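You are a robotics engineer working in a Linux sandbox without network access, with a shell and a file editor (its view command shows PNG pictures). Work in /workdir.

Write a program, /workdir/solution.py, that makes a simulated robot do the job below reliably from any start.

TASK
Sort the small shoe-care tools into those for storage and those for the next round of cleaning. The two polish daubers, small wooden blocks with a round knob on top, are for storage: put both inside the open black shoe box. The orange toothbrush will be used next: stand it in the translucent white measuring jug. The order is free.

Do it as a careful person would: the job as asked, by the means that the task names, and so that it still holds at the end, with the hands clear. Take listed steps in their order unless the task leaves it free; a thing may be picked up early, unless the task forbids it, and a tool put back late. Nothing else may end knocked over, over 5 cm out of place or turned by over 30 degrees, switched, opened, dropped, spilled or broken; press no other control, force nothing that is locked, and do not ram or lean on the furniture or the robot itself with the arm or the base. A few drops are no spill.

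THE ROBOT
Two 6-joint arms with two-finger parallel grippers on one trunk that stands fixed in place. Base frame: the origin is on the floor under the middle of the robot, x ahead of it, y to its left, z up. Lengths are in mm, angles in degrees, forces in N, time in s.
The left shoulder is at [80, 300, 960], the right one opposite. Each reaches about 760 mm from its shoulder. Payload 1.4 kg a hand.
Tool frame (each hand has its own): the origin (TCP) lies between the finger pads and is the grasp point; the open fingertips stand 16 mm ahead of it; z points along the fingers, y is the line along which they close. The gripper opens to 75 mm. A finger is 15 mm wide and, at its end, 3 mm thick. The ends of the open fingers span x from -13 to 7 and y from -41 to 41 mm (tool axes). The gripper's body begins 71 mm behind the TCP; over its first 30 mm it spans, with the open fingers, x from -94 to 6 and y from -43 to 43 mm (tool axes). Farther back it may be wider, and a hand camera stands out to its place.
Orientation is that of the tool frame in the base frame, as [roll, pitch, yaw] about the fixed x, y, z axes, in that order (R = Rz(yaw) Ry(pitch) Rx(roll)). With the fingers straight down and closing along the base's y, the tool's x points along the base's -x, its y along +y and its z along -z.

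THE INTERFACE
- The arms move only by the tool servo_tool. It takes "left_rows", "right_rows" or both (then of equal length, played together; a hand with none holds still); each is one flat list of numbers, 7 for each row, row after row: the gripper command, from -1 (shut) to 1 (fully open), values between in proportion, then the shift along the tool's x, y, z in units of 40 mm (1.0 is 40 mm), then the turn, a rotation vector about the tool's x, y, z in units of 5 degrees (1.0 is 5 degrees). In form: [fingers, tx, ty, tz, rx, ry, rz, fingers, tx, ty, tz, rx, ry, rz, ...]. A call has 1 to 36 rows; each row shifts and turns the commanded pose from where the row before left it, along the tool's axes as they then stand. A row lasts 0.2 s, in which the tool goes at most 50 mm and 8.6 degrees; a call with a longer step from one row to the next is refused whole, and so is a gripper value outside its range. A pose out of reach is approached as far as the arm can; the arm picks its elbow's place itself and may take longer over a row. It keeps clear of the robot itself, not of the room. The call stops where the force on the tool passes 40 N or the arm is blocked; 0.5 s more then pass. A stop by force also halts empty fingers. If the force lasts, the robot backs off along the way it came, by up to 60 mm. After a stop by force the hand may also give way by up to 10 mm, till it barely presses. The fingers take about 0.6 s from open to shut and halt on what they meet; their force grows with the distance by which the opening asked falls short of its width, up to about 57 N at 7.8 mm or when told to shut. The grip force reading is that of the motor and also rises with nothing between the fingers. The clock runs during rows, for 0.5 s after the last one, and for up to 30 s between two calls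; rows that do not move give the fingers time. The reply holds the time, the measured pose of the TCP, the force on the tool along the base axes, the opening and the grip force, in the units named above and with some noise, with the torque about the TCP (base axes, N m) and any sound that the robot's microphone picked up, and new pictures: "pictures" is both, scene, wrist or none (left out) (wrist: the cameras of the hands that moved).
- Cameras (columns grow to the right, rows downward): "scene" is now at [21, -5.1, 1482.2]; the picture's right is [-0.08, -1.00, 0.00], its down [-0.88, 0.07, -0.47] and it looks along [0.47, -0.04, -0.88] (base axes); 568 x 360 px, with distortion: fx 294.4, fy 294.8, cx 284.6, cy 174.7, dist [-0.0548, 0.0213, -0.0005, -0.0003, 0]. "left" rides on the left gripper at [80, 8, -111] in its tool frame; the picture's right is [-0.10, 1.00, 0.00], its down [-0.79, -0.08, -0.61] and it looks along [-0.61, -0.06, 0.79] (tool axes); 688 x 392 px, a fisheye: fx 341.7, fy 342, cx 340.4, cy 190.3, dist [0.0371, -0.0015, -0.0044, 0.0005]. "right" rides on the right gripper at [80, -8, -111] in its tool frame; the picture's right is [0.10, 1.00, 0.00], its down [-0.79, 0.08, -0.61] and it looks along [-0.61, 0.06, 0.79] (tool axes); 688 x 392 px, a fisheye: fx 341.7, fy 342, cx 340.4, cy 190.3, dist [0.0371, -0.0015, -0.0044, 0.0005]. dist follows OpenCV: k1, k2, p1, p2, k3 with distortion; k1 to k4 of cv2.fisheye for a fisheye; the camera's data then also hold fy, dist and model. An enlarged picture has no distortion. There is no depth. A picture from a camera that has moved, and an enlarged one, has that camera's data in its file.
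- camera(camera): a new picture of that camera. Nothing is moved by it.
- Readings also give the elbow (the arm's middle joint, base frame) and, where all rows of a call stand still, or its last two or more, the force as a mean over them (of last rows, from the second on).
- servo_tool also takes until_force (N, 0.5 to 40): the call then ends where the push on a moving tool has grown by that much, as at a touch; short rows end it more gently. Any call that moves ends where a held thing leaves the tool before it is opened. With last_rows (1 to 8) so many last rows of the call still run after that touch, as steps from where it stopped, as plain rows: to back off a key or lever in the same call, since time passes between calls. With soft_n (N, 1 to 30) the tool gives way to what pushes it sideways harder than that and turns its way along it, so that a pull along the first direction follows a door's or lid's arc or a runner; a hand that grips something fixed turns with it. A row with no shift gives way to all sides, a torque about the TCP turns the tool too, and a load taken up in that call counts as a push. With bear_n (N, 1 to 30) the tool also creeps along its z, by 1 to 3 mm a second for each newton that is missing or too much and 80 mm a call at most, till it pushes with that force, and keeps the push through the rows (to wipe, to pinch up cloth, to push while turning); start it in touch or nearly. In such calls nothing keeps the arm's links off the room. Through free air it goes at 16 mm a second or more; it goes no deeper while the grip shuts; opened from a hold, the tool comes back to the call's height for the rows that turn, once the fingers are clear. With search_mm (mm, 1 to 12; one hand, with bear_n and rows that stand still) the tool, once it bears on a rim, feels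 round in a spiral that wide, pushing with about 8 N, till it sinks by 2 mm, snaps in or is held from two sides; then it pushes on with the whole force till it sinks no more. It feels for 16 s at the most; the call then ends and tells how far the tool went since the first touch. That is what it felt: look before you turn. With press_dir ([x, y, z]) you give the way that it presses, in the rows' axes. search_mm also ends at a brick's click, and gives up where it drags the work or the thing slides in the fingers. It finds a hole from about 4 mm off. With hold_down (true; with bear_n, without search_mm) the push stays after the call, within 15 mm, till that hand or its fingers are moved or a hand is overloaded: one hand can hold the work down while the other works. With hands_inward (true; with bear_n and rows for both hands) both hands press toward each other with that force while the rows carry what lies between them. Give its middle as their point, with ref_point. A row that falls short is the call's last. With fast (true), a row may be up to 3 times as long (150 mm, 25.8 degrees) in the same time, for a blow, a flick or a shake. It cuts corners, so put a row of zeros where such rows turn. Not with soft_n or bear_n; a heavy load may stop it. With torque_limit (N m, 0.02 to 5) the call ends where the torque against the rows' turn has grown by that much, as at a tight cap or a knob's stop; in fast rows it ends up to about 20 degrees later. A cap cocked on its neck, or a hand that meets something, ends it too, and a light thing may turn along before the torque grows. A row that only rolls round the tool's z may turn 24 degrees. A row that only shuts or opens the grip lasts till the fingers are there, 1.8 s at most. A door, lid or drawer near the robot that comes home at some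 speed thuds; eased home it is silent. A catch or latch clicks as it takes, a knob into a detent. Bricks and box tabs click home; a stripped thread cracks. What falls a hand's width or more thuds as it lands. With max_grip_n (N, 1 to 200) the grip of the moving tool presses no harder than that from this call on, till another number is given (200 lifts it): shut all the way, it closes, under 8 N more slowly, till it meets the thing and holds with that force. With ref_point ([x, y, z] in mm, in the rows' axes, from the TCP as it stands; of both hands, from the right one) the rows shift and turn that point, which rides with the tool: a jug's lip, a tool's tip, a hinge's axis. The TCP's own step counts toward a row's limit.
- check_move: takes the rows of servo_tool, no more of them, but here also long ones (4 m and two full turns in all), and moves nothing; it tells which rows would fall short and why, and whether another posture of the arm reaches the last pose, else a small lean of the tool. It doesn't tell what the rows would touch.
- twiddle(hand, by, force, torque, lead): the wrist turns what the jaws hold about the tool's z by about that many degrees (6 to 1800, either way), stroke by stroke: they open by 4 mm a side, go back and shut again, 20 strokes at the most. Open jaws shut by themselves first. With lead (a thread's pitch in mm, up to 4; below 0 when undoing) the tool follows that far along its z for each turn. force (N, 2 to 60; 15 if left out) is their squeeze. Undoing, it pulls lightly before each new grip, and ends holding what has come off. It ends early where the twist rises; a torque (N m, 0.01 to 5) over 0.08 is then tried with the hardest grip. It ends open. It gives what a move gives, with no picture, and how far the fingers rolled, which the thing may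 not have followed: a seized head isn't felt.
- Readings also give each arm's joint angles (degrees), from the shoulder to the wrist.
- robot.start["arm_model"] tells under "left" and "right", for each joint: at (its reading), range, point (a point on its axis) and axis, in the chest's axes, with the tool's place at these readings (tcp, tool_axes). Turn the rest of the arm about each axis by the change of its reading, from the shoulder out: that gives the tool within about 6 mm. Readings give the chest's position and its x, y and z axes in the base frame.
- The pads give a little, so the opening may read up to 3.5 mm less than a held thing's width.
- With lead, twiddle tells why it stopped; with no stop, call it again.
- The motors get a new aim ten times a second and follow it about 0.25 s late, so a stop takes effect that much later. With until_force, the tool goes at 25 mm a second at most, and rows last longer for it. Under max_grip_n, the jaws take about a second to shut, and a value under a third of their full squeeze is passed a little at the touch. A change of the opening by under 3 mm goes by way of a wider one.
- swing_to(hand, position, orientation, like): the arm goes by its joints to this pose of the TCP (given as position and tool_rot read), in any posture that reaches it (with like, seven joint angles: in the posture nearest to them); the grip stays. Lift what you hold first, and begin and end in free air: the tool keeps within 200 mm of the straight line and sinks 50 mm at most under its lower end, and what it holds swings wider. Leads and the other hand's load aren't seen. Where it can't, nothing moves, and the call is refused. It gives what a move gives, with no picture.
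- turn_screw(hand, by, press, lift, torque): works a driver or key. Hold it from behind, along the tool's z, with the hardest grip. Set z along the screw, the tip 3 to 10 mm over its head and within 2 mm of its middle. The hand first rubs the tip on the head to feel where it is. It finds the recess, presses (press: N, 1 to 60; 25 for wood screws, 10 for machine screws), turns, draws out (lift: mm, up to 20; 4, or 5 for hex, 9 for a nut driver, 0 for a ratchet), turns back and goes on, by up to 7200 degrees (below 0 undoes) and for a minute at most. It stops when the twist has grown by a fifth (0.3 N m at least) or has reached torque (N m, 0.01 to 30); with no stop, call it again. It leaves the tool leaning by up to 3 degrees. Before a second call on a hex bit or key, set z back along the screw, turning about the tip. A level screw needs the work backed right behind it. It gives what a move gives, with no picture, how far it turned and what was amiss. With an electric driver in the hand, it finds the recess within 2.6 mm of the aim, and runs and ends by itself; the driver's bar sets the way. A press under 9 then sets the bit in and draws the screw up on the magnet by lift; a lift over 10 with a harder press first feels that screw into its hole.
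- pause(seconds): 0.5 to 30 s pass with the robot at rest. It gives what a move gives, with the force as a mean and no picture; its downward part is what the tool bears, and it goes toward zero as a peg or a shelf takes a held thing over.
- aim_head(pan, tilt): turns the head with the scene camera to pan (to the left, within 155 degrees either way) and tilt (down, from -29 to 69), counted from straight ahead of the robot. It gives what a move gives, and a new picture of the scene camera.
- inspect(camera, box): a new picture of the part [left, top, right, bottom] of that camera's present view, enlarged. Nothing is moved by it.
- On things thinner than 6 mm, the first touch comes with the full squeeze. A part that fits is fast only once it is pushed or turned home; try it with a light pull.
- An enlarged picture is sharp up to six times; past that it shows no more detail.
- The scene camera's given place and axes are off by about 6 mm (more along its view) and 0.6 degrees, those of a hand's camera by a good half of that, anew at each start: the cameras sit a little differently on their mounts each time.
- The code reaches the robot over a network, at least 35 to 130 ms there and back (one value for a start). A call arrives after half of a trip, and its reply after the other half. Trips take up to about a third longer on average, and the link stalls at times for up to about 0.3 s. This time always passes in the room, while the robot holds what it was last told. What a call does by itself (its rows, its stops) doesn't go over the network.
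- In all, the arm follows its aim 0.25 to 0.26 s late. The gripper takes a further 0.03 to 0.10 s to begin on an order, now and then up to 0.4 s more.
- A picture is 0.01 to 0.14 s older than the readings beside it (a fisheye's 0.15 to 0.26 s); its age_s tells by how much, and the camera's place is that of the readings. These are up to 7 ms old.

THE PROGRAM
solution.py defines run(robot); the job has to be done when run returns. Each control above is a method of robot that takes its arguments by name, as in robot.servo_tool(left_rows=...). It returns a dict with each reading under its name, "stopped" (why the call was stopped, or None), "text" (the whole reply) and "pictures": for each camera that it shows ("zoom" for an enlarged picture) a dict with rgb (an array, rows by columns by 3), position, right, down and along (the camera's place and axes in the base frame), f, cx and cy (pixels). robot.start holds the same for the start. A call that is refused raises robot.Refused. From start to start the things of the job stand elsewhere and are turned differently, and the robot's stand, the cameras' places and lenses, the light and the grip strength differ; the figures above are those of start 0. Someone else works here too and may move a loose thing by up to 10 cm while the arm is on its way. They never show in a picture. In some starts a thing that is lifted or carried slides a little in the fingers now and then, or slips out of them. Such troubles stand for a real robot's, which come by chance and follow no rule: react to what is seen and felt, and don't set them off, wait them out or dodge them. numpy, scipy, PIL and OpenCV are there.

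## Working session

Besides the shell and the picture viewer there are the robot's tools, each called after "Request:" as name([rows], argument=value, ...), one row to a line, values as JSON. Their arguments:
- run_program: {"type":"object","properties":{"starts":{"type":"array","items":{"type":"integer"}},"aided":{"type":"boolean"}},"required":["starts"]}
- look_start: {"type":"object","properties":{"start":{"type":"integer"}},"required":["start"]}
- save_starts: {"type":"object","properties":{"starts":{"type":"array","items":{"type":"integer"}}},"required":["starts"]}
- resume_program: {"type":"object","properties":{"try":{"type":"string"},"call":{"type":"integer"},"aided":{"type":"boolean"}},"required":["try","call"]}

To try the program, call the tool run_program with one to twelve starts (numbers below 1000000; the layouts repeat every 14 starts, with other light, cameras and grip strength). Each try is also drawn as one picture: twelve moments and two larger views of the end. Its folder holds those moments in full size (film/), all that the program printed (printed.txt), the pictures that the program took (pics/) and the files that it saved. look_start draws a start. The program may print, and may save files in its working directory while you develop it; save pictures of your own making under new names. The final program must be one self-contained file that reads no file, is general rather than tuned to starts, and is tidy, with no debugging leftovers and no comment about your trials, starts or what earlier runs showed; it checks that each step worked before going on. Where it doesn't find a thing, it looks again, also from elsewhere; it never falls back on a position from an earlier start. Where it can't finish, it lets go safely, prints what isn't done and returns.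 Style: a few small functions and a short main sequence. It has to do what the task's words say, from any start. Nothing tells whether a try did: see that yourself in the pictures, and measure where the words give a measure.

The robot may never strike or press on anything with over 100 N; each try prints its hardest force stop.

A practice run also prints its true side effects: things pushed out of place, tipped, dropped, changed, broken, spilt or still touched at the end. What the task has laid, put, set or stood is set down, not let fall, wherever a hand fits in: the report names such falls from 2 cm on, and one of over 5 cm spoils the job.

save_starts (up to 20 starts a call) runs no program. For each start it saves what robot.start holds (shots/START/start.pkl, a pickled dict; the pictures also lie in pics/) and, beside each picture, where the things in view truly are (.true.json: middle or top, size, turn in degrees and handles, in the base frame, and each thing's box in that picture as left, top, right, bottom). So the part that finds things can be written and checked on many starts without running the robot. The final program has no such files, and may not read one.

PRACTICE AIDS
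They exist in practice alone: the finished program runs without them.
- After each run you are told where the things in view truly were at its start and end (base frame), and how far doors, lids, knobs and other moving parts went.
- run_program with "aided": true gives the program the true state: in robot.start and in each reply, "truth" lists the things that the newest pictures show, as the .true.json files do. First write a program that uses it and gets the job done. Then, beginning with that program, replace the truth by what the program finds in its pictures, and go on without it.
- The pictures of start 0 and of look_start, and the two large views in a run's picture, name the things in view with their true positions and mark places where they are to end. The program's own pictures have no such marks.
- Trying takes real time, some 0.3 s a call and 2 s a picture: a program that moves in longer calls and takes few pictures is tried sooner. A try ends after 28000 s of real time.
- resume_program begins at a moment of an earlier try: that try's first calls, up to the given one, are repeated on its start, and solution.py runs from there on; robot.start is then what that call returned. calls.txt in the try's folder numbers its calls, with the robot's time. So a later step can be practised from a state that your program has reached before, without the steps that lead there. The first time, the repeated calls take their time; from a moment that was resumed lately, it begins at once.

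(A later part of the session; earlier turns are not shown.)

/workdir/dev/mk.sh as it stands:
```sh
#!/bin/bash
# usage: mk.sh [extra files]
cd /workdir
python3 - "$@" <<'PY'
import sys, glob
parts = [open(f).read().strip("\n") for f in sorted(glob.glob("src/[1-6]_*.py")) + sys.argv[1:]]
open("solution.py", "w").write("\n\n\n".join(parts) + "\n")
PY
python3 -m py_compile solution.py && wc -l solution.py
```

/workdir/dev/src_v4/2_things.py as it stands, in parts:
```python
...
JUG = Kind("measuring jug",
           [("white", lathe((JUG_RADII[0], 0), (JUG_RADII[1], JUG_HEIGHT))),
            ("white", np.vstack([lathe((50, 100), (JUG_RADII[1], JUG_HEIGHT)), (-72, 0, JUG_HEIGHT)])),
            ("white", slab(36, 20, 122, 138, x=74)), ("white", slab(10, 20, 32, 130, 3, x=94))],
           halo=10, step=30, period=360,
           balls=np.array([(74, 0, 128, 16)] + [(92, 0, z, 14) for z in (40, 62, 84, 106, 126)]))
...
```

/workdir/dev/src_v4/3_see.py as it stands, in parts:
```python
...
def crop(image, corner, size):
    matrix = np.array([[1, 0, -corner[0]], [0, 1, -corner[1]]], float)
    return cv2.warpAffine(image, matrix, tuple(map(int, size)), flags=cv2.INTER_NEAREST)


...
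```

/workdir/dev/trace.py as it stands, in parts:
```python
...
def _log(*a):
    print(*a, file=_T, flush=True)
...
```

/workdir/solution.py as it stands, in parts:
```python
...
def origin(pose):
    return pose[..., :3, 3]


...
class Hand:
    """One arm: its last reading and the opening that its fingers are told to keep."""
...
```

Request:
run_program(starts=[210,211,212,213,214,215,216,217,218,219,220,221])

```text
start 210: the program ran to its end; ended at 263 s after 117 calls; force stops 0; side effects: none; picture: runs/045_start210/film.png
truly, at the start (base frame, mm): black polish dauber middle [464.0, -1.0, 790.0], turned -83.0 degrees; shoe box middle [584.0, 243.0, 808.0], turned -79.0 degrees; brown polish dauber middle [686.0, 21.0, 790.0], turned 33.0 degrees; toothbrush middle [518.0, -98.0, 758.0], turned 29.0 degrees; measuring jug middle [553.0, -283.0, 822.0], turned 172.0 degrees; box lid middle [560.0, 620.0, 768.0], turned -90.0 degrees; front box flap middle [730.0, 485.0, 954.0], turned to 0.1 degrees (shut -245.0, open 0.0); wooden shoe brush middle [765.0, -335.0, 767.0], turned -32.0 degrees; scrubber handle middle [761.0, -171.0, 803.0], turned to 14.9 degrees (shut 0.0, open 80.0); white scrubber middle [828.0, -205.0, 778.0], turned -27.0 degrees
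truly, at the end (base frame, mm): black polish dauber middle [569.0, 210.0, 794.0], turned -46.0 degrees; shoe box middle [584.0, 243.0, 808.0], turned -79.0 degrees; brown polish dauber middle [626.0, 156.0, 794.0], turned -32.0 degrees; toothbrush middle [584.0, -272.0, 842.0], turned 44.0 degrees; measuring jug middle [553.0, -283.0, 822.0], turned 173.0 degrees; front box flap middle [730.0, 485.0, 954.0], turned to 0.1 degrees (shut -245.0, open 0.0)
truly, parts that move: front box flap turns from -245 (shut) to 0 (open) degrees: 0.1 at the start, 0.1 to 0.1 on the way, 0.1 at the end; scrubber handle turns from 0 (shut) to 80 (open) degrees: 14.9 at the start, 14.9 to 14.9 on the way, 14.9 at the end; right box flap turns from -255 (shut) to 0 (open) degrees: 0.1 at the start, 0.1 to 0.1 on the way, 0.1 at the end
Done: both daubers are in the box and the toothbrush stands in the jug.

start 211: the program ran to its end; ended at 204 s after 91 calls; force stops 0; side effects: none; picture: runs/045_start211/film.png
truly, at the start (base frame, mm): black polish dauber middle [475.0, 112.0, 790.0], turned -171.0 degrees; shoe box middle [528.0, 371.0, 808.0], turned 80.0 degrees; brown polish dauber middle [626.0, 121.0, 790.0], turned -107.0 degrees; toothbrush middle [528.0, -21.0, 758.0], turned -174.0 degrees; measuring jug middle [540.0, -249.0, 822.0], turned 179.0 degrees; wooden shoe brush middle [765.0, -235.0, 767.0], turned -32.0 degrees; scrubber handle middle [761.0, -71.0, 803.0], turned to 14.9 degrees (shut 0.0, open 80.0); front box flap middle [730.0, 585.0, 954.0], turned to 0.1 degrees (shut -245.0, open 0.0)
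truly, at the end (base frame, mm): black polish dauber middle [528.0, 333.0, 794.0], turned 18.0 degrees; shoe box middle [528.0, 371.0, 808.0], turned 80.0 degrees; brown polish dauber middle [543.0, 418.0, 794.0], turned -69.0 degrees; toothbrush middle [561.0, -232.0, 841.0], turned 74.0 degrees; measuring jug middle [540.0, -249.0, 822.0], turned 179.0 degrees
truly, parts that move: scrubber handle turns from 0 (shut) to 80 (open) degrees: 14.9 at the start, 14.9 to 14.9 on the way, 14.9 at the end; front box flap turns from -245 (shut) to 0 (open) degrees: 0.1 at the start, 0.1 to 0.1 on the way, 0.1 at the end; right box flap turns from -255 (shut) to 0 (open) degrees: 0.1 at the start, 0.1 to 0.1 on the way, 0.1 at the end
Done: both daubers are in the box and the toothbrush stands in the jug.

start 212: the program ran to its end; ended at 188 s after 90 calls; force stops 0; side effects: none; picture: runs/045_start212/film.png
truly, at the start (base frame, mm): black polish dauber middle [501.0, 69.0, 790.0], turned 166.0 degrees; shoe box middle [593.0, 280.0, 808.0], turned 80.0 degrees; brown polish dauber middle [705.0, -9.0, 790.0], turned -170.0 degrees; toothbrush middle [586.0, -97.0, 758.0], turned 162.0 degrees; measuring jug middle [523.0, -284.0, 822.0], turned 141.0 degrees; wooden shoe brush middle [765.0, -285.0, 767.0], turned -32.0 degrees; front box flap middle [730.0, 535.0, 954.0], turned to 0.1 degrees (shut -245.0, open 0.0); scrubber handle middle [761.0, -121.0, 803.0], turned to 14.9 degrees (shut 0.0, open 80.0); box lid middle [560.0, 670.0, 768.0], turned -90.0 degrees
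truly, at the end (base frame, mm): black polish dauber middle [602.0, 198.0, 794.0], turned 35.0 degrees; shoe box middle [593.0, 280.0, 808.0], turned 80.0 degrees; brown polish dauber middle [592.0, 296.0, 794.0], turned -98.0 degrees; toothbrush middle [541.0, -306.0, 839.0], turned -88.0 degrees; measuring jug middle [523.0, -284.0, 822.0], turned 141.0 degrees; front box flap middle [730.0, 535.0, 954.0], turned to 0.1 degrees (shut -245.0, open 0.0)
truly, parts that move: front box flap turns from -245 (shut) to 0 (open) degrees: 0.1 at the start, 0.1 to 0.1 on the way, 0.1 at the end; scrubber handle turns from 0 (shut) to 80 (open) degrees: 14.9 at the start, 14.9 to 14.9 on the way, 14.9 at the end; right box flap turns from -255 (shut) to 0 (open) degrees: 0.1 at the start, 0.1 to 0.1 on the way, 0.1 at the end
Done: both daubers are in the box and the toothbrush stands in the jug.

start 213: the program ran to its end; ended at 304 s after 132 calls; force stops 0; side effects: none; picture: runs/045_start213/film.png
truly, at the start (base frame, mm): black polish dauber middle [560.0, 116.0, 790.0], turned -59.0 degrees; shoe box middle [565.0, 282.0, 808.0], turned -1.0 degrees; brown polish dauber middle [664.0, 122.0, 790.0], turned -35.0 degrees; toothbrush middle [615.0, -18.0, 758.0], turned 1.0 degrees; measuring jug middle [482.0, -236.0, 822.0], turned 126.0 degrees; wooden shoe brush middle [715.0, -235.0, 767.0], turned -32.0 degrees; scrubber handle middle [711.0, -71.0, 803.0], turned to 14.9 degrees (shut 0.0, open 80.0); front box flap middle [680.0, 585.0, 954.0], turned to 0.1 degrees (shut -245.0, open 0.0); white scrubber middle [778.0, -105.0, 778.0], turned -27.0 degrees; scrubber pad middle [771.0, -101.0, 759.0]; box lid middle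 [510.0, 720.0, 768.0], turned -90.0 degrees
truly, at the end (base frame, mm): black polish dauber middle [500.0, 294.0, 794.0], turned -100.0 degrees; shoe box middle [565.0, 282.0, 808.0], turned -1.0 degrees; brown polish dauber middle [624.0, 276.0, 794.0], turned -60.0 degrees; toothbrush middle [500.0, -233.0, 840.0], turned 66.0 degrees; measuring jug middle [482.0, -236.0, 822.0], turned 126.0 degrees; front box flap middle [680.0, 585.0, 954.0], turned to 0.1 degrees (shut -245.0, open 0.0)
truly, parts that move: scrubber handle turns from 0 (shut) to 80 (open) degrees: 14.9 at the start, 14.9 to 14.9 on the way, 14.9 at the end; front box flap turns from -245 (shut) to 0 (open) degrees: 0.1 at the start, 0.1 to 0.1 on the way, 0.1 at the end; right box flap turns from -255 (shut) to 0 (open) degrees: 0.1 at the start, 0.1 to 0.1 on the way, 0.1 at the end
The toothbrush wasn't picked up.
Done: both daubers are in the box and the toothbrush stands in the jug.

start 214: the program ran to its end; ended at 258 s after 111 calls; force stops 0; side effects: none; picture: runs/045_start214/film.png
truly, at the start (base frame, mm): black polish dauber middle [471.0, 78.0, 790.0], turned 126.0 degrees; shoe box middle [473.0, 325.0, 808.0], turned -94.0 degrees; brown polish dauber middle [637.0, 167.0, 790.0], turned -88.0 degrees; toothbrush middle [470.0, -29.0, 758.0], turned 153.0 degrees; measuring jug middle [470.0, -252.0, 822.0], turned 13.0 degrees; front box flap middle [680.0, 535.0, 954.0], turned to 0.1 degrees (shut -245.0, open 0.0); box lid middle [510.0, 670.0, 768.0], turned -90.0 degrees; wooden shoe brush middle [715.0, -285.0, 767.0], turned -32.0 degrees
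truly, at the end (base frame, mm): black polish dauber middle [470.0, 304.0, 794.0], turned 126.0 degrees; shoe box middle [473.0, 325.0, 808.0], turned -94.0 degrees; brown polish dauber middle [487.0, 365.0, 794.0], turned -19.0 degrees; toothbrush middle [478.0, -276.0, 845.0], turned -75.0 degrees; measuring jug middle [471.0, -252.0, 822.0], turned 13.0 degrees; front box flap middle [680.0, 535.0, 954.0], turned to 0.1 degrees (shut -245.0, open 0.0)
truly, parts that move: front box flap turns from -245 (shut) to 0 (open) degrees: 0.1 at the start, 0.1 to 0.1 on the way, 0.1 at the end; right box flap turns from -255 (shut) to 0 (open) degrees: 0.1 at the start, 0.1 to 0.1 on the way, 0.1 at the end; scrubber handle turns from 0 (shut) to 80 (open) degrees: 14.9 at the start, 14.9 to 14.9 on the way, 14.9 at the end
The toothbrush wasn't picked up.
Done: both daubers are in the box and the toothbrush stands in the jug.

start 215: the program ran to its end; ended at 271 s after 127 calls; force stops 0; side effects: none; picture: runs/045_start215/film.png
truly, at the start (base frame, mm): black polish dauber middle [534.0, 20.0, 790.0], turned -6.0 degrees; shoe box middle [592.0, 226.0, 808.0], turned -6.0 degrees; brown polish dauber middle [695.0, 71.0, 790.0], turned 52.0 degrees; toothbrush middle [516.0, -33.0, 758.0], turned 6.0 degrees; measuring jug middle [566.0, -191.0, 822.0], turned 65.0 degrees; wooden shoe brush middle [765.0, -285.0, 767.0], turned -32.0 degrees; front box flap middle [730.0, 535.0, 954.0], turned to 0.1 degrees (shut -245.0, open 0.0); scrubber handle middle [761.0, -121.0, 803.0], turned to 14.9 degrees (shut 0.0, open 80.0); box lid middle [560.0, 670.0, 768.0], turned -90.0 degrees
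truly, at the end (base frame, mm): black polish dauber middle [618.0, 227.0, 794.0], turned -19.0 degrees; shoe box middle [592.0, 226.0, 808.0], turned -6.0 degrees; brown polish dauber middle [686.0, 248.0, 794.0], turned 63.0 degrees; toothbrush middle [570.0, -219.0, 840.0], turned -66.0 degrees; measuring jug middle [566.0, -191.0, 822.0], turned 65.0 degrees; front box flap middle [730.0, 535.0, 954.0], turned to 0.1 degrees (shut -245.0, open 0.0)
truly, parts that move: front box flap turns from -245 (shut) to 0 (open) degrees: 0.1 at the start, 0.1 to 0.1 on the way, 0.1 at the end; scrubber handle turns from 0 (shut) to 80 (open) degrees: 14.9 at the start, 14.9 to 14.9 on the way, 14.9 at the end; right box flap turns from -255 (shut) to 0 (open) degrees: 0.1 at the start, 0.1 to 0.1 on the way, 0.1 at the end
Done: both daubers are in the box and the toothbrush stands in the jug.

start 216: the program ran to its end; ended at 322 s after 139 calls; force stops 0; side effects: none; picture: runs/045_start216/film.png
truly, at the start (base frame, mm): black polish dauber middle [444.0, 24.0, 790.0], turned -87.0 degrees; shoe box middle [567.0, 227.0, 808.0], turned 89.0 degrees; brown polish dauber middle [651.0, 26.0, 790.0], turned 21.0 degrees; toothbrush middle [560.0, -90.0, 758.0], turned -19.0 degrees; measuring jug middle [521.0, -251.0, 822.0], turned 33.0 degrees; wooden shoe brush middle [715.0, -335.0, 767.0], turned -32.0 degrees; front box flap middle [680.0, 485.0, 954.0], turned to 0.1 degrees (shut -245.0, open 0.0); scrubber handle middle [711.0, -171.0, 803.0], turned to 14.9 degrees (shut 0.0, open 80.0); box lid middle [510.0, 620.0, 768.0], turned -90.0 degrees; white scrubber middle [778.0, -205.0, 778.0], turned -27.0 degrees;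 scrubber pad middle [771.0, -201.0, 759.0]
truly, at the end (base frame, mm): black polish dauber middle [556.0, 224.0, 794.0], turned 30.0 degrees; shoe box middle [567.0, 227.0, 808.0], turned 89.0 degrees; brown polish dauber middle [572.0, 150.0, 794.0], turned -74.0 degrees; toothbrush middle [519.0, -279.0, 842.0], turned -60.0 degrees; measuring jug middle [521.0, -251.0, 822.0], turned 33.0 degrees; front box flap middle [680.0, 485.0, 954.0], turned to 0.1 degrees (shut -245.0, open 0.0); box lid middle [510.0, 620.0, 768.0], turned -90.0 degrees
truly, parts that move: front box flap turns from -245 (shut) to 0 (open) degrees: 0.1 at the start, 0.1 to 0.1 on the way, 0.1 at the end; scrubber handle turns from 0 (shut) to 80 (open) degrees: 14.9 at the start, 14.9 to 14.9 on the way, 14.9 at the end; right box flap turns from -255 (shut) to 0 (open) degrees: 0.1 at the start, 0.1 to 0.1 on the way, 0.1 at the end
Done: both daubers are in the box and the toothbrush stands in the jug.

start 217: the program ran to its end; ended at 258 s after 128 calls; force stops 0; side effects: none; picture: runs/045_start217/film.png
truly, at the start (base frame, mm): black polish dauber middle [624.0, -47.0, 790.0], turned -54.0 degrees; shoe box middle [610.0, 240.0, 808.0], turned -90.0 degrees; brown polish dauber middle [683.0, 44.0, 790.0], turned 102.0 degrees; toothbrush middle [526.0, -87.0, 758.0], turned -73.0 degrees; measuring jug middle [581.0, -378.0, 822.0], turned -21.0 degrees; box lid middle [610.0, 620.0, 768.0], turned -90.0 degrees; wooden shoe brush middle [815.0, -335.0, 767.0], turned -32.0 degrees; front box flap middle [780.0, 485.0, 954.0], turned to 0.1 degrees (shut -245.0, open 0.0); scrubber handle middle [811.0, -171.0, 803.0], turned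 to 14.9 degrees (shut 0.0, open 80.0)
truly, at the end (base frame, mm): black polish dauber middle [639.0, 164.0, 794.0], turned -100.0 degrees; shoe box middle [610.0, 240.0, 808.0], turned -90.0 degrees; brown polish dauber middle [620.0, 245.0, 794.0], turned 147.0 degrees; toothbrush middle [592.0, -376.0, 843.0], turned 25.0 degrees; measuring jug middle [581.0, -378.0, 822.0], turned -21.0 degrees
truly, parts that move: front box flap turns from -245 (shut) to 0 (open) degrees: 0.1 at the start, 0.1 to 0.1 on the way, 0.1 at the end; scrubber handle turns from 0 (shut) to 80 (open) degrees: 14.9 at the start, 14.9 to 14.9 on the way, 14.9 at the end; right box flap turns from -255 (shut) to 0 (open) degrees: 0.1 at the start, 0.1 to 0.1 on the way, 0.1 at the end
Done: both daubers are in the box and the toothbrush stands in the jug.

start 218: the program ran to its end; ended at 289 s after 130 calls; force stops 0; side effects: none; picture: runs/045_start218/film.png
truly, at the start (base frame, mm): black polish dauber middle [644.0, -36.0, 790.0], turned 156.0 degrees; shoe box middle [512.0, 261.0, 808.0], turned -91.0 degrees; brown polish dauber middle [664.0, 31.0, 790.0], turned 67.0 degrees; toothbrush middle [512.0, -102.0, 758.0], turned 26.0 degrees; measuring jug middle [518.0, -357.0, 822.0], turned -43.0 degrees; box lid middle [560.0, 620.0, 768.0], turned -90.0 degrees; front box flap middle [730.0, 485.0, 954.0], turned to 0.1 degrees (shut -245.0, open 0.0); wooden shoe brush middle [765.0, -335.0, 767.0], turned -32.0 degrees; scrubber handle middle [761.0, -171.0, 803.0], turned to 14.9 degrees (shut 0.0, open 80.0)
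truly, at the end (base frame, mm): black polish dauber middle [527.0, 300.0, 794.0], turned -121.0 degrees; shoe box middle [512.0, 261.0, 808.0], turned -91.0 degrees; brown polish dauber middle [526.0, 203.0, 794.0], turned -12.0 degrees; toothbrush middle [504.0, -352.0, 836.0], turned -98.0 degrees; measuring jug middle [518.0, -357.0, 822.0], turned -43.0 degrees; front box flap middle [730.0, 485.0, 954.0], turned to 0.1 degrees (shut -245.0, open 0.0)
truly, parts that move: front box flap turns from -245 (shut) to 0 (open) degrees: 0.1 at the start, 0.1 to 0.1 on the way, 0.1 at the end; scrubber handle turns from 0 (shut) to 80 (open) degrees: 14.9 at the start, 14.9 to 14.9 on the way, 14.9 at the end; right box flap turns from -255 (shut) to 0 (open) degrees: 0.1 at the start, 0.1 to 0.1 on the way, 0.1 at the end
Done: both daubers are in the box and the toothbrush stands in the jug.

start 219: the program ran to its end; ended at 198 s after 95 calls; force stops 0; side effects: none; picture: runs/045_start219/film.png
truly, at the start (base frame, mm): black polish dauber middle [571.0, -10.0, 790.0], turned -91.0 degrees; shoe box middle [530.0, 310.0, 808.0], turned -76.0 degrees; brown polish dauber middle [646.0, 7.0, 790.0], turned 162.0 degrees; toothbrush middle [518.0, 19.0, 758.0], turned -91.0 degrees; measuring jug middle [524.0, -312.0, 822.0], turned -83.0 degrees; wooden shoe brush middle [715.0, -285.0, 767.0], turned -32.0 degrees; scrubber handle middle [711.0, -121.0, 803.0], turned to 14.9 degrees (shut 0.0, open 80.0); front box flap middle [680.0, 535.0, 954.0], turned to 0.1 degrees (shut -245.0, open 0.0); box lid middle [510.0, 670.0, 768.0], turned -90.0 degrees; white scrubber middle [778.0, -155.0, 778.0], turned -27.0 degrees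; scrubber pad middle [771.0, -151.0, 759.0]; charging lead plug middle [795.0, 331.0, 753.0], turned 165.0 degrees
truly, at the end (base frame, mm): black polish dauber middle [526.0, 351.0, 794.0], turned 33.0 degrees; shoe box middle [530.0, 310.0, 808.0], turned -76.0 degrees; brown polish dauber middle [559.0, 265.0, 794.0], turned 102.0 degrees; toothbrush middle [529.0, -312.0, 840.0], turned -57.0 degrees; measuring jug middle [524.0, -312.0, 822.0], turned -83.0 degrees; front box flap middle [680.0, 535.0, 954.0], turned to 0.1 degrees (shut -245.0, open 0.0)
truly, parts that move: scrubber handle turns from 0 (shut) to 80 (open) degrees: 14.9 at the start, 14.9 to 14.9 on the way, 14.9 at the end; front box flap turns from -245 (shut) to 0 (open) degrees: 0.1 at the start, 0.1 to 0.1 on the way, 0.1 at the end; right box flap turns from -255 (shut) to 0 (open) degrees: 0.1 at the start, 0.1 to 0.1 on the way, 0.1 at the end
Done: both daubers are in the box and the toothbrush stands in the jug.

start 220: the program ran to its end; ended at 405 s after 177 calls; force stops 0; side effects: jug was pushed out of place; picture: runs/045_start220/film.png
truly, at the start (base frame, mm): black polish dauber middle [579.0, 125.0, 790.0], turned -84.0 degrees; shoe box middle [560.0, 340.0, 808.0], turned -90.0 degrees; brown polish dauber middle [701.0, 137.0, 790.0], turned -11.0 degrees; toothbrush middle [561.0, 41.0, 758.0], turned -1.0 degrees; measuring jug middle [640.0, -79.0, 822.0], turned 3.0 degrees; wooden shoe brush middle [765.0, -235.0, 767.0], turned -32.0 degrees; scrubber handle middle [761.0, -71.0, 803.0], turned to 14.9 degrees (shut 0.0, open 80.0); front box flap middle [730.0, 585.0, 954.0], turned to 0.1 degrees (shut -245.0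, open 0.0)
truly, at the end (base frame, mm): black polish dauber middle [582.0, 384.0, 794.0], turned -61.0 degrees; shoe box middle [560.0, 340.0, 808.0], turned -90.0 degrees; brown polish dauber middle [560.0, 248.0, 794.0], turned -124.0 degrees; toothbrush middle [548.0, -213.0, 840.0], turned -35.0 degrees; measuring jug middle [540.0, -199.0, 822.0], turned 46.0 degrees; front box flap middle [730.0, 585.0, 954.0], turned to 0.1 degrees (shut -245.0, open 0.0)
truly, parts that move: scrubber handle turns from 0 (shut) to 80 (open) degrees: 14.9 at the start, 14.9 to 14.9 on the way, 14.9 at the end; front box flap turns from -245 (shut) to 0 (open) degrees: 0.1 at the start, 0.1 to 0.1 on the way, 0.1 at the end; right box flap turns from -255 (shut) to 0 (open) degrees: 0.1 at the start, 0.1 to 0.1 on the way, 0.1 at the end
The toothbrush wasn't picked up.
Done: both daubers are in the box and the toothbrush stands in the jug.

start 221: the program ran to its end; ended at 204 s after 97 calls; force stops 0; side effects: none; picture: runs/045_start221/film.png
truly, at the start (base frame, mm): black polish dauber middle [566.0, 12.0, 790.0], turned -155.0 degrees; shoe box middle [557.0, 267.0, 808.0], turned 67.0 degrees; brown polish dauber middle [649.0, -25.0, 790.0], turned -19.0 degrees; toothbrush middle [628.0, -101.0, 758.0], turned -166.0 degrees; measuring jug middle [558.0, -351.0, 822.0], turned -123.0 degrees; box lid middle [560.0, 620.0, 768.0], turned -90.0 degrees; front box flap middle [730.0, 485.0, 954.0], turned to 0.1 degrees (shut -245.0, open 0.0); wooden shoe brush middle [765.0, -335.0, 767.0], turned -32.0 degrees; scrubber handle middle [761.0, -171.0, 803.0], turned to 14.9 degrees (shut 0.0, open 80.0); white scrubber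 middle [828.0, -205.0, 778.0], turned -27.0 degrees
truly, at the end (base frame, mm): black polish dauber middle [550.0, 193.0, 794.0], turned 112.0 degrees; shoe box middle [557.0, 267.0, 808.0], turned 67.0 degrees; brown polish dauber middle [581.0, 311.0, 794.0], turned 50.0 degrees; toothbrush middle [574.0, -330.0, 834.0], turned 58.0 degrees; measuring jug middle [558.0, -351.0, 822.0], turned -122.0 degrees; front box flap middle [730.0, 485.0, 954.0], turned to 0.1 degrees (shut -245.0, open 0.0)
truly, parts that move: front box flap turns from -245 (shut) to 0 (open) degrees: 0.1 at the start, 0.1 to 0.1 on the way, 0.1 at the end; scrubber handle turns from 0 (shut) to 80 (open) degrees: 14.9 at the start, 14.9 to 14.9 on the way, 14.9 at the end; right box flap turns from -255 (shut) to 0 (open) degrees: 0.1 at the start, 0.1 to 0.1 on the way, 0.1 at the end
Done: both daubers are in the box and the toothbrush stands in the jug.
```

View /workdir/runs/045_start220/film.png

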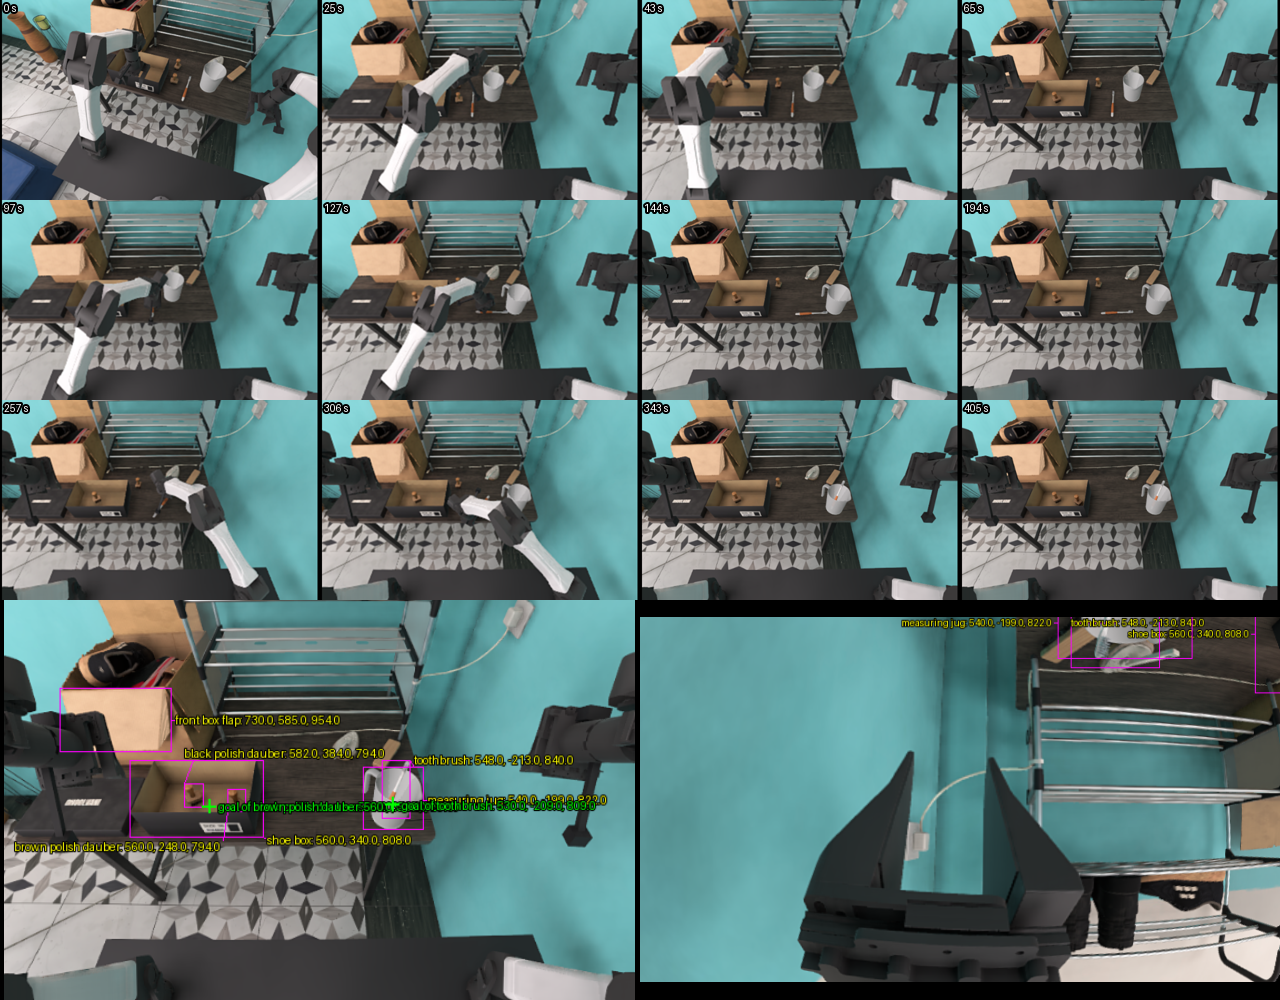

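```bash
cd /workdir && cat runs/045_start220/calls.txt | awk '{printf "%s:%s:%s ", $1,$2,substr($4,1,3)}'; echo; ls runs/045_start220/pics/*.png | xargs -n1 basename | tr '\n' ' '; ls runs/045_start220/film
```

```text
1:2.2:ser 2:4.5:ser 3:6.7:ser 4:9.1:ser 5:10.4:aim 6:10.5:ins 7:13.9:ins 8:15.9:ins 9:17.4:ins 10:25.2:ser 11:27.2:ser 12:28.2:ser 13:28.2:cam 14:30.6:ser 15:30.7:cam 16:33.0:ser 17:34.7:ser 18:35.8:ser 19:36.9:ser 20:37.9:ser 21:40.6:ser 22:43.3:ser 23:44.2:ser 24:45.2:ser 25:46.1:ser 26:47.2:aim 27:47.4:ins 28:51.1:ser 29:55.7:ser 30:57.3:ser 31:58.2:ser 32:60.8:ser 33:63.6:ser 34:64.7:aim 35:65.0:ins 36:68.7:ins 37:70.8:ins 38:84.0:ser 39:86.0:ser 40:86.9:ser 41:87.0:cam 42:91.7:ser 43:92.7:ser 44:92.7:cam 45:97.2:ser 46:98.8:ser 47:99.7:ser 48:104.3:ser 49:105.2:ser 50:106.2:ser 51:110.8:ser 52:112.2:ser 53:113.2:ser 54:116.5:ser 55:120.3:ser 56:121.4:ser 57:124.0:ser 58:125.1:ser 59:126.1:ser 60:127.1:ser 61:128.0:ser 62:129.0:ser 63:133.5:ser 64:134.9:ser 65:135.9:ser 66:138.4:ser 67:142.9:ser 68:143.9:aim 69:144.1:ins 70:148.4:ins 71:150.7:ins 72:165.0:ser 73:167.0:ser 74:167.0:cam 75:171.8:ser 76:171.8:cam 77:177.1:ser 78:178.7:ser 79:179.8:ser 80:181.0:ser 81:182.0:ser 82:182.9:ser 83:183.9:ser 84:184.9:ser 85:185.8:ser 86:188.4:ser 87:192.8:ser 88:193.9:aim 89:194.0:ins 90:198.4:ins 91:200.4:ins 92:214.3:ser 93:216.3:ser 94:217.3:ser 95:217.3:cam 96:224.2:ser 97:224.2:cam 98:230.7:ser 99:232.3:ser 100:236.8:ser 101:237.8:ser 102:238.8:ser 103:243.3:ser 104:244.3:ser 105:245.2:ser 106:248.1:ser 107:253.1:ser 108:255.7:ser 109:256.8:ser 110:261.4:ser 111:263.2:ser 112:264.2:ser 113:266.9:ser 114:271.4:ser 115:272.5:aim 116:272.6:ins 117:276.6:ins 118:278.9:ins 119:290.2:ser 120:292.1:ser 121:293.1:ser 122:293.2:cam 123:297.8:ser 124:298.7:ser 125:300.3:ser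 126:304.9:ser 127:305.8:ser 128:306.8:ser 129:311.3:ser 130:312.3:ser 131:313.3:ser 132:316.3:ser 133:322.8:ser 134:323.7:ser 135:324.8:aim 136:324.9:ins 137:328.3:ser 138:329.3:ser 139:333.9:ser 140:335.2:ser 141:336.2:ser 142:339.0:ser 143:341.6:ser 144:342.6:aim 145:342.7:ins 146:346.3:ins 147:348.0:ins 148:354.4:ser 149:356.4:ser 150:357.4:ser 151:357.4:cam 152:359.9:ser 153:360.0:cam 154:362.3:ser 155:363.2:ser 156:364.2:ser 157:365.1:ser 158:366.1:ser 159:367.9:ser 160:368.9:ser 161:370.3:ser 162:371.3:ser 163:373.9:ser 164:379.3:ser 165:380.3:ser 166:381.3:ser 167:382.3:aim 168:382.4:ins 169:386.2:ser 170:390.8:ser 171:391.8:ser 172:392.7:ser 173:395.3:ser 174:399.3:ser 175:400.3:aim 176:400.5:ins 177:404.6:ins 
000_left.png 000_right.png 000_scene.png 006_scene.png 007_zoom.png 008_zoom.png 009_zoom.png 011_zoom.png 016_left.png 019_left.png 032_scene.png 033_zoom.png 042_scene.png 043_zoom.png 044_zoom.png 045_zoom.png 051_left.png 055_left.png 086_scene.png 087_zoom.png 088_zoom.png 089_zoom.png 093_left.png 095_left.png 109_scene.png 110_zoom.png 111_zoom.png 112_zoom.png 117_right.png 119_right.png 141_scene.png 142_zoom.png 143_zoom.png 144_zoom.png 149_right.png 164_scene.png 165_zoom.png 173_scene.png 174_zoom.png 175_zoom.png 176_zoom.png 180_left.png 182_left.png 197_scene.png 198_zoom.png 205_scene.png 206_zoom.png 207_zoom.png 00_0s.png
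01_25s.png
02_43s.png
03_65s.png
04_97s.png
05_127s.png
06_144s.png
07_194s.png
08_257s.png
09_306s.png
10_343s.png
11_405s.png
```

```bash
cd /workdir && cp solution.py dev/final_v4.py && cat > dev/peek.py <<'E'
def run(robot):
    hand = Hand(robot, "left")
    print("t", robot.start["time_s"], "tool", np.round(origin(hand.tool)), robot.start["left_tool_rot"], "F", robot.start["left_ft_force"], "gap", hand.gap)
    r = robot.camera(camera="scene")
    robot.inspect(camera="scene", box=[200, 90, 420, 240])
    robot.camera(camera="left")
E
dev/mk.sh dev/peek.py
```

```text
1187 solution.py
```

Request:
resume_program(try="045_start220", call=54)

```text
start 220: the program ran to its end; ended at 117 s after 3 calls; force stops 0; side effects: toothbrush is still touched; picture: runs/046_start220/film.png
truly, at the start (base frame, mm): black polish dauber middle [579.0, 125.0, 790.0], turned -84.0 degrees; shoe box middle [560.0, 340.0, 808.0], turned -90.0 degrees; brown polish dauber middle [701.0, 137.0, 790.0], turned -11.0 degrees; toothbrush middle [561.0, 41.0, 758.0], turned -1.0 degrees; measuring jug middle [640.0, -79.0, 822.0], turned 3.0 degrees; wooden shoe brush middle [765.0, -235.0, 767.0], turned -32.0 degrees; scrubber handle middle [761.0, -71.0, 803.0], turned to 14.9 degrees (shut 0.0, open 80.0); front box flap middle [730.0, 585.0, 954.0], turned to 0.1 degrees (shut -245.0, open 0.0)
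truly, at the end (base frame, mm): black polish dauber middle [582.0, 384.0, 794.0], turned -61.0 degrees; shoe box middle [560.0, 340.0, 808.0], turned -90.0 degrees; brown polish dauber middle [701.0, 137.0, 790.0], turned -11.0 degrees; toothbrush middle [602.0, 71.0, 889.0], turned 1.0 degrees; measuring jug middle [640.0, -79.0, 822.0], turned 3.0 degrees; scrubber handle middle [761.0, -71.0, 803.0], turned to 14.9 degrees (shut 0.0, open 80.0); white scrubber middle [828.0, -105.0, 778.0], turned -27.0 degrees; scrubber pad middle [821.0, -101.0, 759.0]; wooden shoe brush middle [765.0, -235.0, 767.0], turned -32.0 degrees; cream charging lead middle [895.0, -152.0, 850.0]
truly, parts that move: scrubber handle turns from 0 (shut) to 80 (open) degrees: 14.9 at the start, 14.9 to 14.9 on the way, 14.9 at the end; front box flap turns from -245 (shut) to 0 (open) degrees: 0.1 at the start, 0.1 to 0.1 on the way, 0.1 at the end; right box flap turns from -255 (shut) to 0 (open) degrees: 0.1 at the start, 0.1 to 0.1 on the way, 0.1 at the end
t 116.5 tool [554.  62. 928.] [-179.4, 31.0, 179.8] F [12.4, -7.5, 2.0] gap 13.5
```

Request:
resume_program(try="045_start220", call=55)

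```text
start 220: the program ran to its end; ended at 121 s after 3 calls; force stops 0; side effects: toothbrush is still touched; picture: runs/047_start220/film.png
truly, at the start (base frame, mm): black polish dauber middle [579.0, 125.0, 790.0], turned -84.0 degrees; shoe box middle [560.0, 340.0, 808.0], turned -90.0 degrees; brown polish dauber middle [701.0, 137.0, 790.0], turned -11.0 degrees; toothbrush middle [561.0, 41.0, 758.0], turned -1.0 degrees; measuring jug middle [640.0, -79.0, 822.0], turned 3.0 degrees; wooden shoe brush middle [765.0, -235.0, 767.0], turned -32.0 degrees; scrubber handle middle [761.0, -71.0, 803.0], turned to 14.9 degrees (shut 0.0, open 80.0); front box flap middle [730.0, 585.0, 954.0], turned to 0.1 degrees (shut -245.0, open 0.0)
truly, at the end (base frame, mm): shoe box middle [560.0, 340.0, 808.0], turned -90.0 degrees; brown polish dauber middle [701.0, 137.0, 790.0], turned -11.0 degrees; toothbrush middle [493.0, -71.0, 910.0], turned -88.0 degrees; measuring jug middle [640.0, -79.0, 822.0], turned 3.0 degrees; scrubber handle middle [761.0, -71.0, 803.0], turned to 14.9 degrees (shut 0.0, open 80.0); white scrubber middle [828.0, -105.0, 778.0], turned -27.0 degrees; scrubber pad middle [821.0, -101.0, 759.0]; wooden shoe brush middle [765.0, -235.0, 767.0], turned -32.0 degrees; cream charging lead middle [895.0, -152.0, 850.0]
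truly, parts that move: scrubber handle turns from 0 (shut) to 80 (open) degrees: 14.9 at the start, 14.9 to 14.9 on the way, 14.9 at the end; front box flap turns from -245 (shut) to 0 (open) degrees: 0.1 at the start, 0.1 to 0.1 on the way, 0.1 at the end
t 120.4 tool [488. -33. 928.] [175.0, 30.5, 88.3] F [-1.4, 0.9, 0.4] gap 13.8
```

Request:
resume_program(try="045_start220", call=56)

```text
start 220: the program ran to its end; ended at 121 s after 3 calls; force stops 0; side effects: toothbrush is still touched; picture: runs/048_start220/film.png
truly, at the start (base frame, mm): black polish dauber middle [579.0, 125.0, 790.0], turned -84.0 degrees; shoe box middle [560.0, 340.0, 808.0], turned -90.0 degrees; brown polish dauber middle [701.0, 137.0, 790.0], turned -11.0 degrees; toothbrush middle [561.0, 41.0, 758.0], turned -1.0 degrees; measuring jug middle [640.0, -79.0, 822.0], turned 3.0 degrees; wooden shoe brush middle [765.0, -235.0, 767.0], turned -32.0 degrees; scrubber handle middle [761.0, -71.0, 803.0], turned to 14.9 degrees (shut 0.0, open 80.0); front box flap middle [730.0, 585.0, 954.0], turned to 0.1 degrees (shut -245.0, open 0.0)
truly, at the end (base frame, mm): shoe box middle [560.0, 340.0, 808.0], turned -90.0 degrees; brown polish dauber middle [701.0, 137.0, 790.0], turned -11.0 degrees; toothbrush middle [491.0, -71.0, 887.0], turned -88.0 degrees; measuring jug middle [640.0, -79.0, 822.0], turned 3.0 degrees; scrubber handle middle [761.0, -71.0, 803.0], turned to 14.9 degrees (shut 0.0, open 80.0); white scrubber middle [828.0, -105.0, 778.0], turned -27.0 degrees; scrubber pad middle [821.0, -101.0, 759.0]; wooden shoe brush middle [765.0, -235.0, 767.0], turned -32.0 degrees; cream charging lead middle [895.0, -152.0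, 850.0]
truly, parts that move: scrubber handle turns from 0 (shut) to 80 (open) degrees: 14.9 at the start, 14.9 to 14.9 on the way, 14.9 at the end; front box flap turns from -245 (shut) to 0 (open) degrees: 0.1 at the start, 0.1 to 0.1 on the way, 0.1 at the end
t 121.2 tool [486. -34. 915.] [175.8, 30.2, 88.5] F [-3.3, 2.7, -0.6] gap 13.8
```

Request:
resume_program(try="045_start220", call=57)

```text
start 220: the program ran to its end; ended at 124 s after 3 calls; force stops 0; side effects: toothbrush is still touched; picture: runs/049_start220/film.png
truly, at the start (base frame, mm): black polish dauber middle [579.0, 125.0, 790.0], turned -84.0 degrees; shoe box middle [560.0, 340.0, 808.0], turned -90.0 degrees; brown polish dauber middle [701.0, 137.0, 790.0], turned -11.0 degrees; toothbrush middle [561.0, 41.0, 758.0], turned -1.0 degrees; measuring jug middle [640.0, -79.0, 822.0], turned 3.0 degrees; wooden shoe brush middle [765.0, -235.0, 767.0], turned -32.0 degrees; scrubber handle middle [761.0, -71.0, 803.0], turned to 14.9 degrees (shut 0.0, open 80.0); front box flap middle [730.0, 585.0, 954.0], turned to 0.1 degrees (shut -245.0, open 0.0)
truly, at the end (base frame, mm): black polish dauber middle [582.0, 384.0, 794.0], turned -61.0 degrees; shoe box middle [560.0, 340.0, 808.0], turned -90.0 degrees; brown polish dauber middle [701.0, 137.0, 790.0], turned -11.0 degrees; toothbrush middle [491.0, -75.0, 774.0], turned -89.0 degrees; measuring jug middle [640.0, -79.0, 822.0], turned 3.0 degrees; scrubber handle middle [761.0, -71.0, 803.0], turned to 14.9 degrees (shut 0.0, open 80.0); scrubber pad middle [821.0, -101.0, 759.0]; white scrubber middle [828.0, -105.0, 778.0], turned -27.0 degrees; wooden shoe brush middle [765.0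, -235.0, 767.0], turned -32.0 degrees; cream charging lead middle [895.0, -152.0, 850.0]
truly, parts that move: scrubber handle turns from 0 (shut) to 80 (open) degrees: 14.9 at the start, 14.9 to 14.9 on the way, 14.9 at the end; front box flap turns from -245 (shut) to 0 (open) degrees: 0.1 at the start, 0.1 to 0.1 on the way, 0.1 at the end
t 124.0 tool [488. -38. 793.] [179.4, 28.8, 89.7] F [-6.1, 3.5, 1.6] gap 13.8
```

Request:
resume_program(try="045_start220", call=58)

```text
start 220: the program ran to its end; ended at 125 s after 3 calls; force stops 0; side effects: toothbrush is still touched; picture: runs/050_start220/film.png
truly, at the start (base frame, mm): black polish dauber middle [579.0, 125.0, 790.0], turned -84.0 degrees; shoe box middle [560.0, 340.0, 808.0], turned -90.0 degrees; brown polish dauber middle [701.0, 137.0, 790.0], turned -11.0 degrees; toothbrush middle [561.0, 41.0, 758.0], turned -1.0 degrees; measuring jug middle [640.0, -79.0, 822.0], turned 3.0 degrees; wooden shoe brush middle [765.0, -235.0, 767.0], turned -32.0 degrees; scrubber handle middle [761.0, -71.0, 803.0], turned to 14.9 degrees (shut 0.0, open 80.0); front box flap middle [730.0, 585.0, 954.0], turned to 0.1 degrees (shut -245.0, open 0.0)
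truly, at the end (base frame, mm): black polish dauber middle [582.0, 384.0, 794.0], turned -61.0 degrees; shoe box middle [560.0, 340.0, 808.0], turned -90.0 degrees; brown polish dauber middle [701.0, 137.0, 790.0], turned -11.0 degrees; toothbrush middle [492.0, -75.0, 766.0], turned -89.0 degrees; measuring jug middle [640.0, -79.0, 822.0], turned 3.0 degrees; scrubber handle middle [761.0, -71.0, 803.0], turned to 14.9 degrees (shut 0.0, open 80.0); scrubber pad middle [821.0, -101.0, 759.0]; white scrubber middle [828.0, -105.0, 778.0], turned -27.0 degrees; wooden shoe brush middle [765.0, -235.0, 767.0], turned -32.0 degrees; cream charging lead middle [895.0, -152.0, 850.0]
truly, parts that move: scrubber handle turns from 0 (shut) to 80 (open) degrees: 14.9 at the start, 14.9 to 14.9 on the way, 14.9 at the end; front box flap turns from -245 (shut) to 0 (open) degrees: 0.1 at the start, 0.1 to 0.1 on the way, 0.1 at the end
t 125.1 tool [488. -38. 783.] [179.8, 30.4, 89.5] F [5.6, -3.5, 1.2] gap 13.8
```

Request:
resume_program(try="045_start220", call=60)

```text
start 220: the program ran to its end; ended at 127 s after 3 calls; force stops 0; side effects: toothbrush is still touched; picture: runs/051_start220/film.png
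truly, at the start (base frame, mm): black polish dauber middle [579.0, 125.0, 790.0], turned -84.0 degrees; shoe box middle [560.0, 340.0, 808.0], turned -90.0 degrees; brown polish dauber middle [701.0, 137.0, 790.0], turned -11.0 degrees; toothbrush middle [561.0, 41.0, 758.0], turned -1.0 degrees; measuring jug middle [640.0, -79.0, 822.0], turned 3.0 degrees; wooden shoe brush middle [765.0, -235.0, 767.0], turned -32.0 degrees; scrubber handle middle [761.0, -71.0, 803.0], turned to 14.9 degrees (shut 0.0, open 80.0); front box flap middle [730.0, 585.0, 954.0], turned to 0.1 degrees (shut -245.0, open 0.0)
truly, at the end (base frame, mm): black polish dauber middle [582.0, 384.0, 794.0], turned -61.0 degrees; shoe box middle [560.0, 340.0, 808.0], turned -90.0 degrees; brown polish dauber middle [701.0, 137.0, 790.0], turned -11.0 degrees; toothbrush middle [491.0, -75.0, 764.0], turned -89.0 degrees; measuring jug middle [640.0, -79.0, 822.0], turned 3.0 degrees; scrubber handle middle [761.0, -71.0, 803.0], turned to 14.9 degrees (shut 0.0, open 80.0); scrubber pad middle [821.0, -101.0, 759.0]; white scrubber middle [828.0, -105.0, 778.0], turned -27.0 degrees; wooden shoe brush middle [765.0, -235.0, 767.0], turned -32.0 degrees; cream charging lead middle [895.0, -152.0, 850.0]
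truly, parts that move: scrubber handle turns from 0 (shut) to 80 (open) degrees: 14.9 at the start, 14.9 to 14.9 on the way, 14.9 at the end; front box flap turns from -245 (shut) to 0 (open) degrees: 0.1 at the start, 0.1 to 0.1 on the way, 0.1 at the end
t 127.1 tool [488. -36. 780.] [178.9, 31.3, 89.0] F [3.6, -2.8, -1.0] gap 13.8
```

Request:
resume_program(try="045_start220", call=68)

```text
start 220: the program ran to its end; ended at 144 s after 3 calls; force stops 0; side effects: none; picture: runs/052_start220/film.png
truly, at the start (base frame, mm): black polish dauber middle [579.0, 125.0, 790.0], turned -84.0 degrees; shoe box middle [560.0, 340.0, 808.0], turned -90.0 degrees; brown polish dauber middle [701.0, 137.0, 790.0], turned -11.0 degrees; toothbrush middle [561.0, 41.0, 758.0], turned -1.0 degrees; measuring jug middle [640.0, -79.0, 822.0], turned 3.0 degrees; wooden shoe brush middle [765.0, -235.0, 767.0], turned -32.0 degrees; scrubber handle middle [761.0, -71.0, 803.0], turned to 14.9 degrees (shut 0.0, open 80.0); front box flap middle [730.0, 585.0, 954.0], turned to 0.1 degrees (shut -245.0, open 0.0)
truly, at the end (base frame, mm): black polish dauber middle [582.0, 384.0, 794.0], turned -61.0 degrees; shoe box middle [560.0, 340.0, 808.0], turned -90.0 degrees; brown polish dauber middle [701.0, 137.0, 790.0], turned -11.0 degrees; toothbrush middle [488.0, -71.0, 758.0], turned -88.0 degrees; measuring jug middle [640.0, -79.0, 822.0], turned 3.0 degrees
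truly, parts that move: scrubber handle turns from 0 (shut) to 80 (open) degrees: 14.9 at the start, 14.9 to 14.9 on the way, 14.9 at the end; front box flap turns from -245 (shut) to 0 (open) degrees: 0.1 at the start, 0.1 to 0.1 on the way, 0.1 at the end
t 143.5 tool [ 378.  360. 1148.] [176.8, 45.0, -168.4] F [1.4, -0.4, 1.3] gap 35.9
```

```bash
cd /workdir && cat > dev/watch.py <<'E'
_play2 = Hand.play
def _p2(self, tools, **o):
    t = self.reading["time_s"]
    if 112 < t < 140: o["pictures"] = "scene"
    ok = _play2(self, tools, **o)
    if "pictures" in o:
        for th in self.reading.get("truth", []):
            if "jug" in str(th.get("name", th)): _log("      JUG", str(th)[:150])
    return ok
Hand.play = _p2
MOST_MOVES = 2
E
dev/mk.sh dev/trace.py dev/watch.py
```

```text
1251 solution.py
```

Request:
run_program(starts=[220], aided=true)

```text
start 220: the program ran to its end; ended at 143 s after 71 calls; force stops 0; side effects: none; picture: runs/053_start220/film.png
truly, at the start (base frame, mm): black polish dauber middle [579.0, 125.0, 790.0], turned -84.0 degrees; shoe box middle [560.0, 340.0, 808.0], turned -90.0 degrees; brown polish dauber middle [701.0, 137.0, 790.0], turned -11.0 degrees; toothbrush middle [561.0, 41.0, 758.0], turned -1.0 degrees; measuring jug middle [640.0, -79.0, 822.0], turned 3.0 degrees; wooden shoe brush middle [765.0, -235.0, 767.0], turned -32.0 degrees; scrubber handle middle [761.0, -71.0, 803.0], turned to 14.9 degrees (shut 0.0, open 80.0); front box flap middle [730.0, 585.0, 954.0], turned to 0.1 degrees (shut -245.0, open 0.0)
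truly, at the end (base frame, mm): black polish dauber middle [582.0, 386.0, 794.0], turned -61.0 degrees; shoe box middle [560.0, 340.0, 808.0], turned -90.0 degrees; brown polish dauber middle [701.0, 137.0, 790.0], turned -11.0 degrees; toothbrush middle [492.0, -52.0, 758.0], turned -88.0 degrees; measuring jug middle [640.0, -79.0, 822.0], turned 3.0 degrees; front box flap middle [730.0, 585.0, 954.0], turned to 0.1 degrees (shut -245.0, open 0.0)
truly, parts that move: scrubber handle turns from 0 (shut) to 80 (open) degrees: 14.9 at the start, 14.9 to 14.9 on the way, 14.9 at the end; front box flap turns from -245 (shut) to 0 (open) degrees: 0.1 at the start, 0.1 to 0.1 on the way, 0.1 at the end; right box flap turns from -255 (shut) to 0 (open) degrees: 0.1 at the start, 0.1 to 0.1 on the way, 0.1 at the end
ld24 lt*22 Not done: 1 of 2 daubers seen in the box, the toothbrush not seen in the jug, 2 of the tools still on the table.
```

```bash
cd /workdir && python3 - <<'E'
from PIL import Image
r='runs/045_start220/'
ims=[Image.open(r+'film/'+n).convert('RGB') for n in ('04_97s.png','05_127s.png','06_144s.png')]
print(ims[0].size)
W,H=ims[0].size
c=[i.crop((int(W*.38),int(H*.28),int(W*.74),int(H*.68))).resize((612,432),Image.LANCZOS) for i in ims]
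rep=Image.open(sorted(__import__('glob').glob('runs/051_start220/pics/*scene.png'))[-1]).convert('RGB'); W,H=rep.size
c.append(rep.crop((int(W*.38),int(H*.28),int(W*.74),int(H*.68))).resize((612,432),Image.LANCZOS))
o=Image.new('RGB',(1224,864))
for k,i in enumerate(c): o.paste(i,(612*(k%2),432*(k//2)))
o.save('dev/v.png')
E
```

```text
(640, 400)
```

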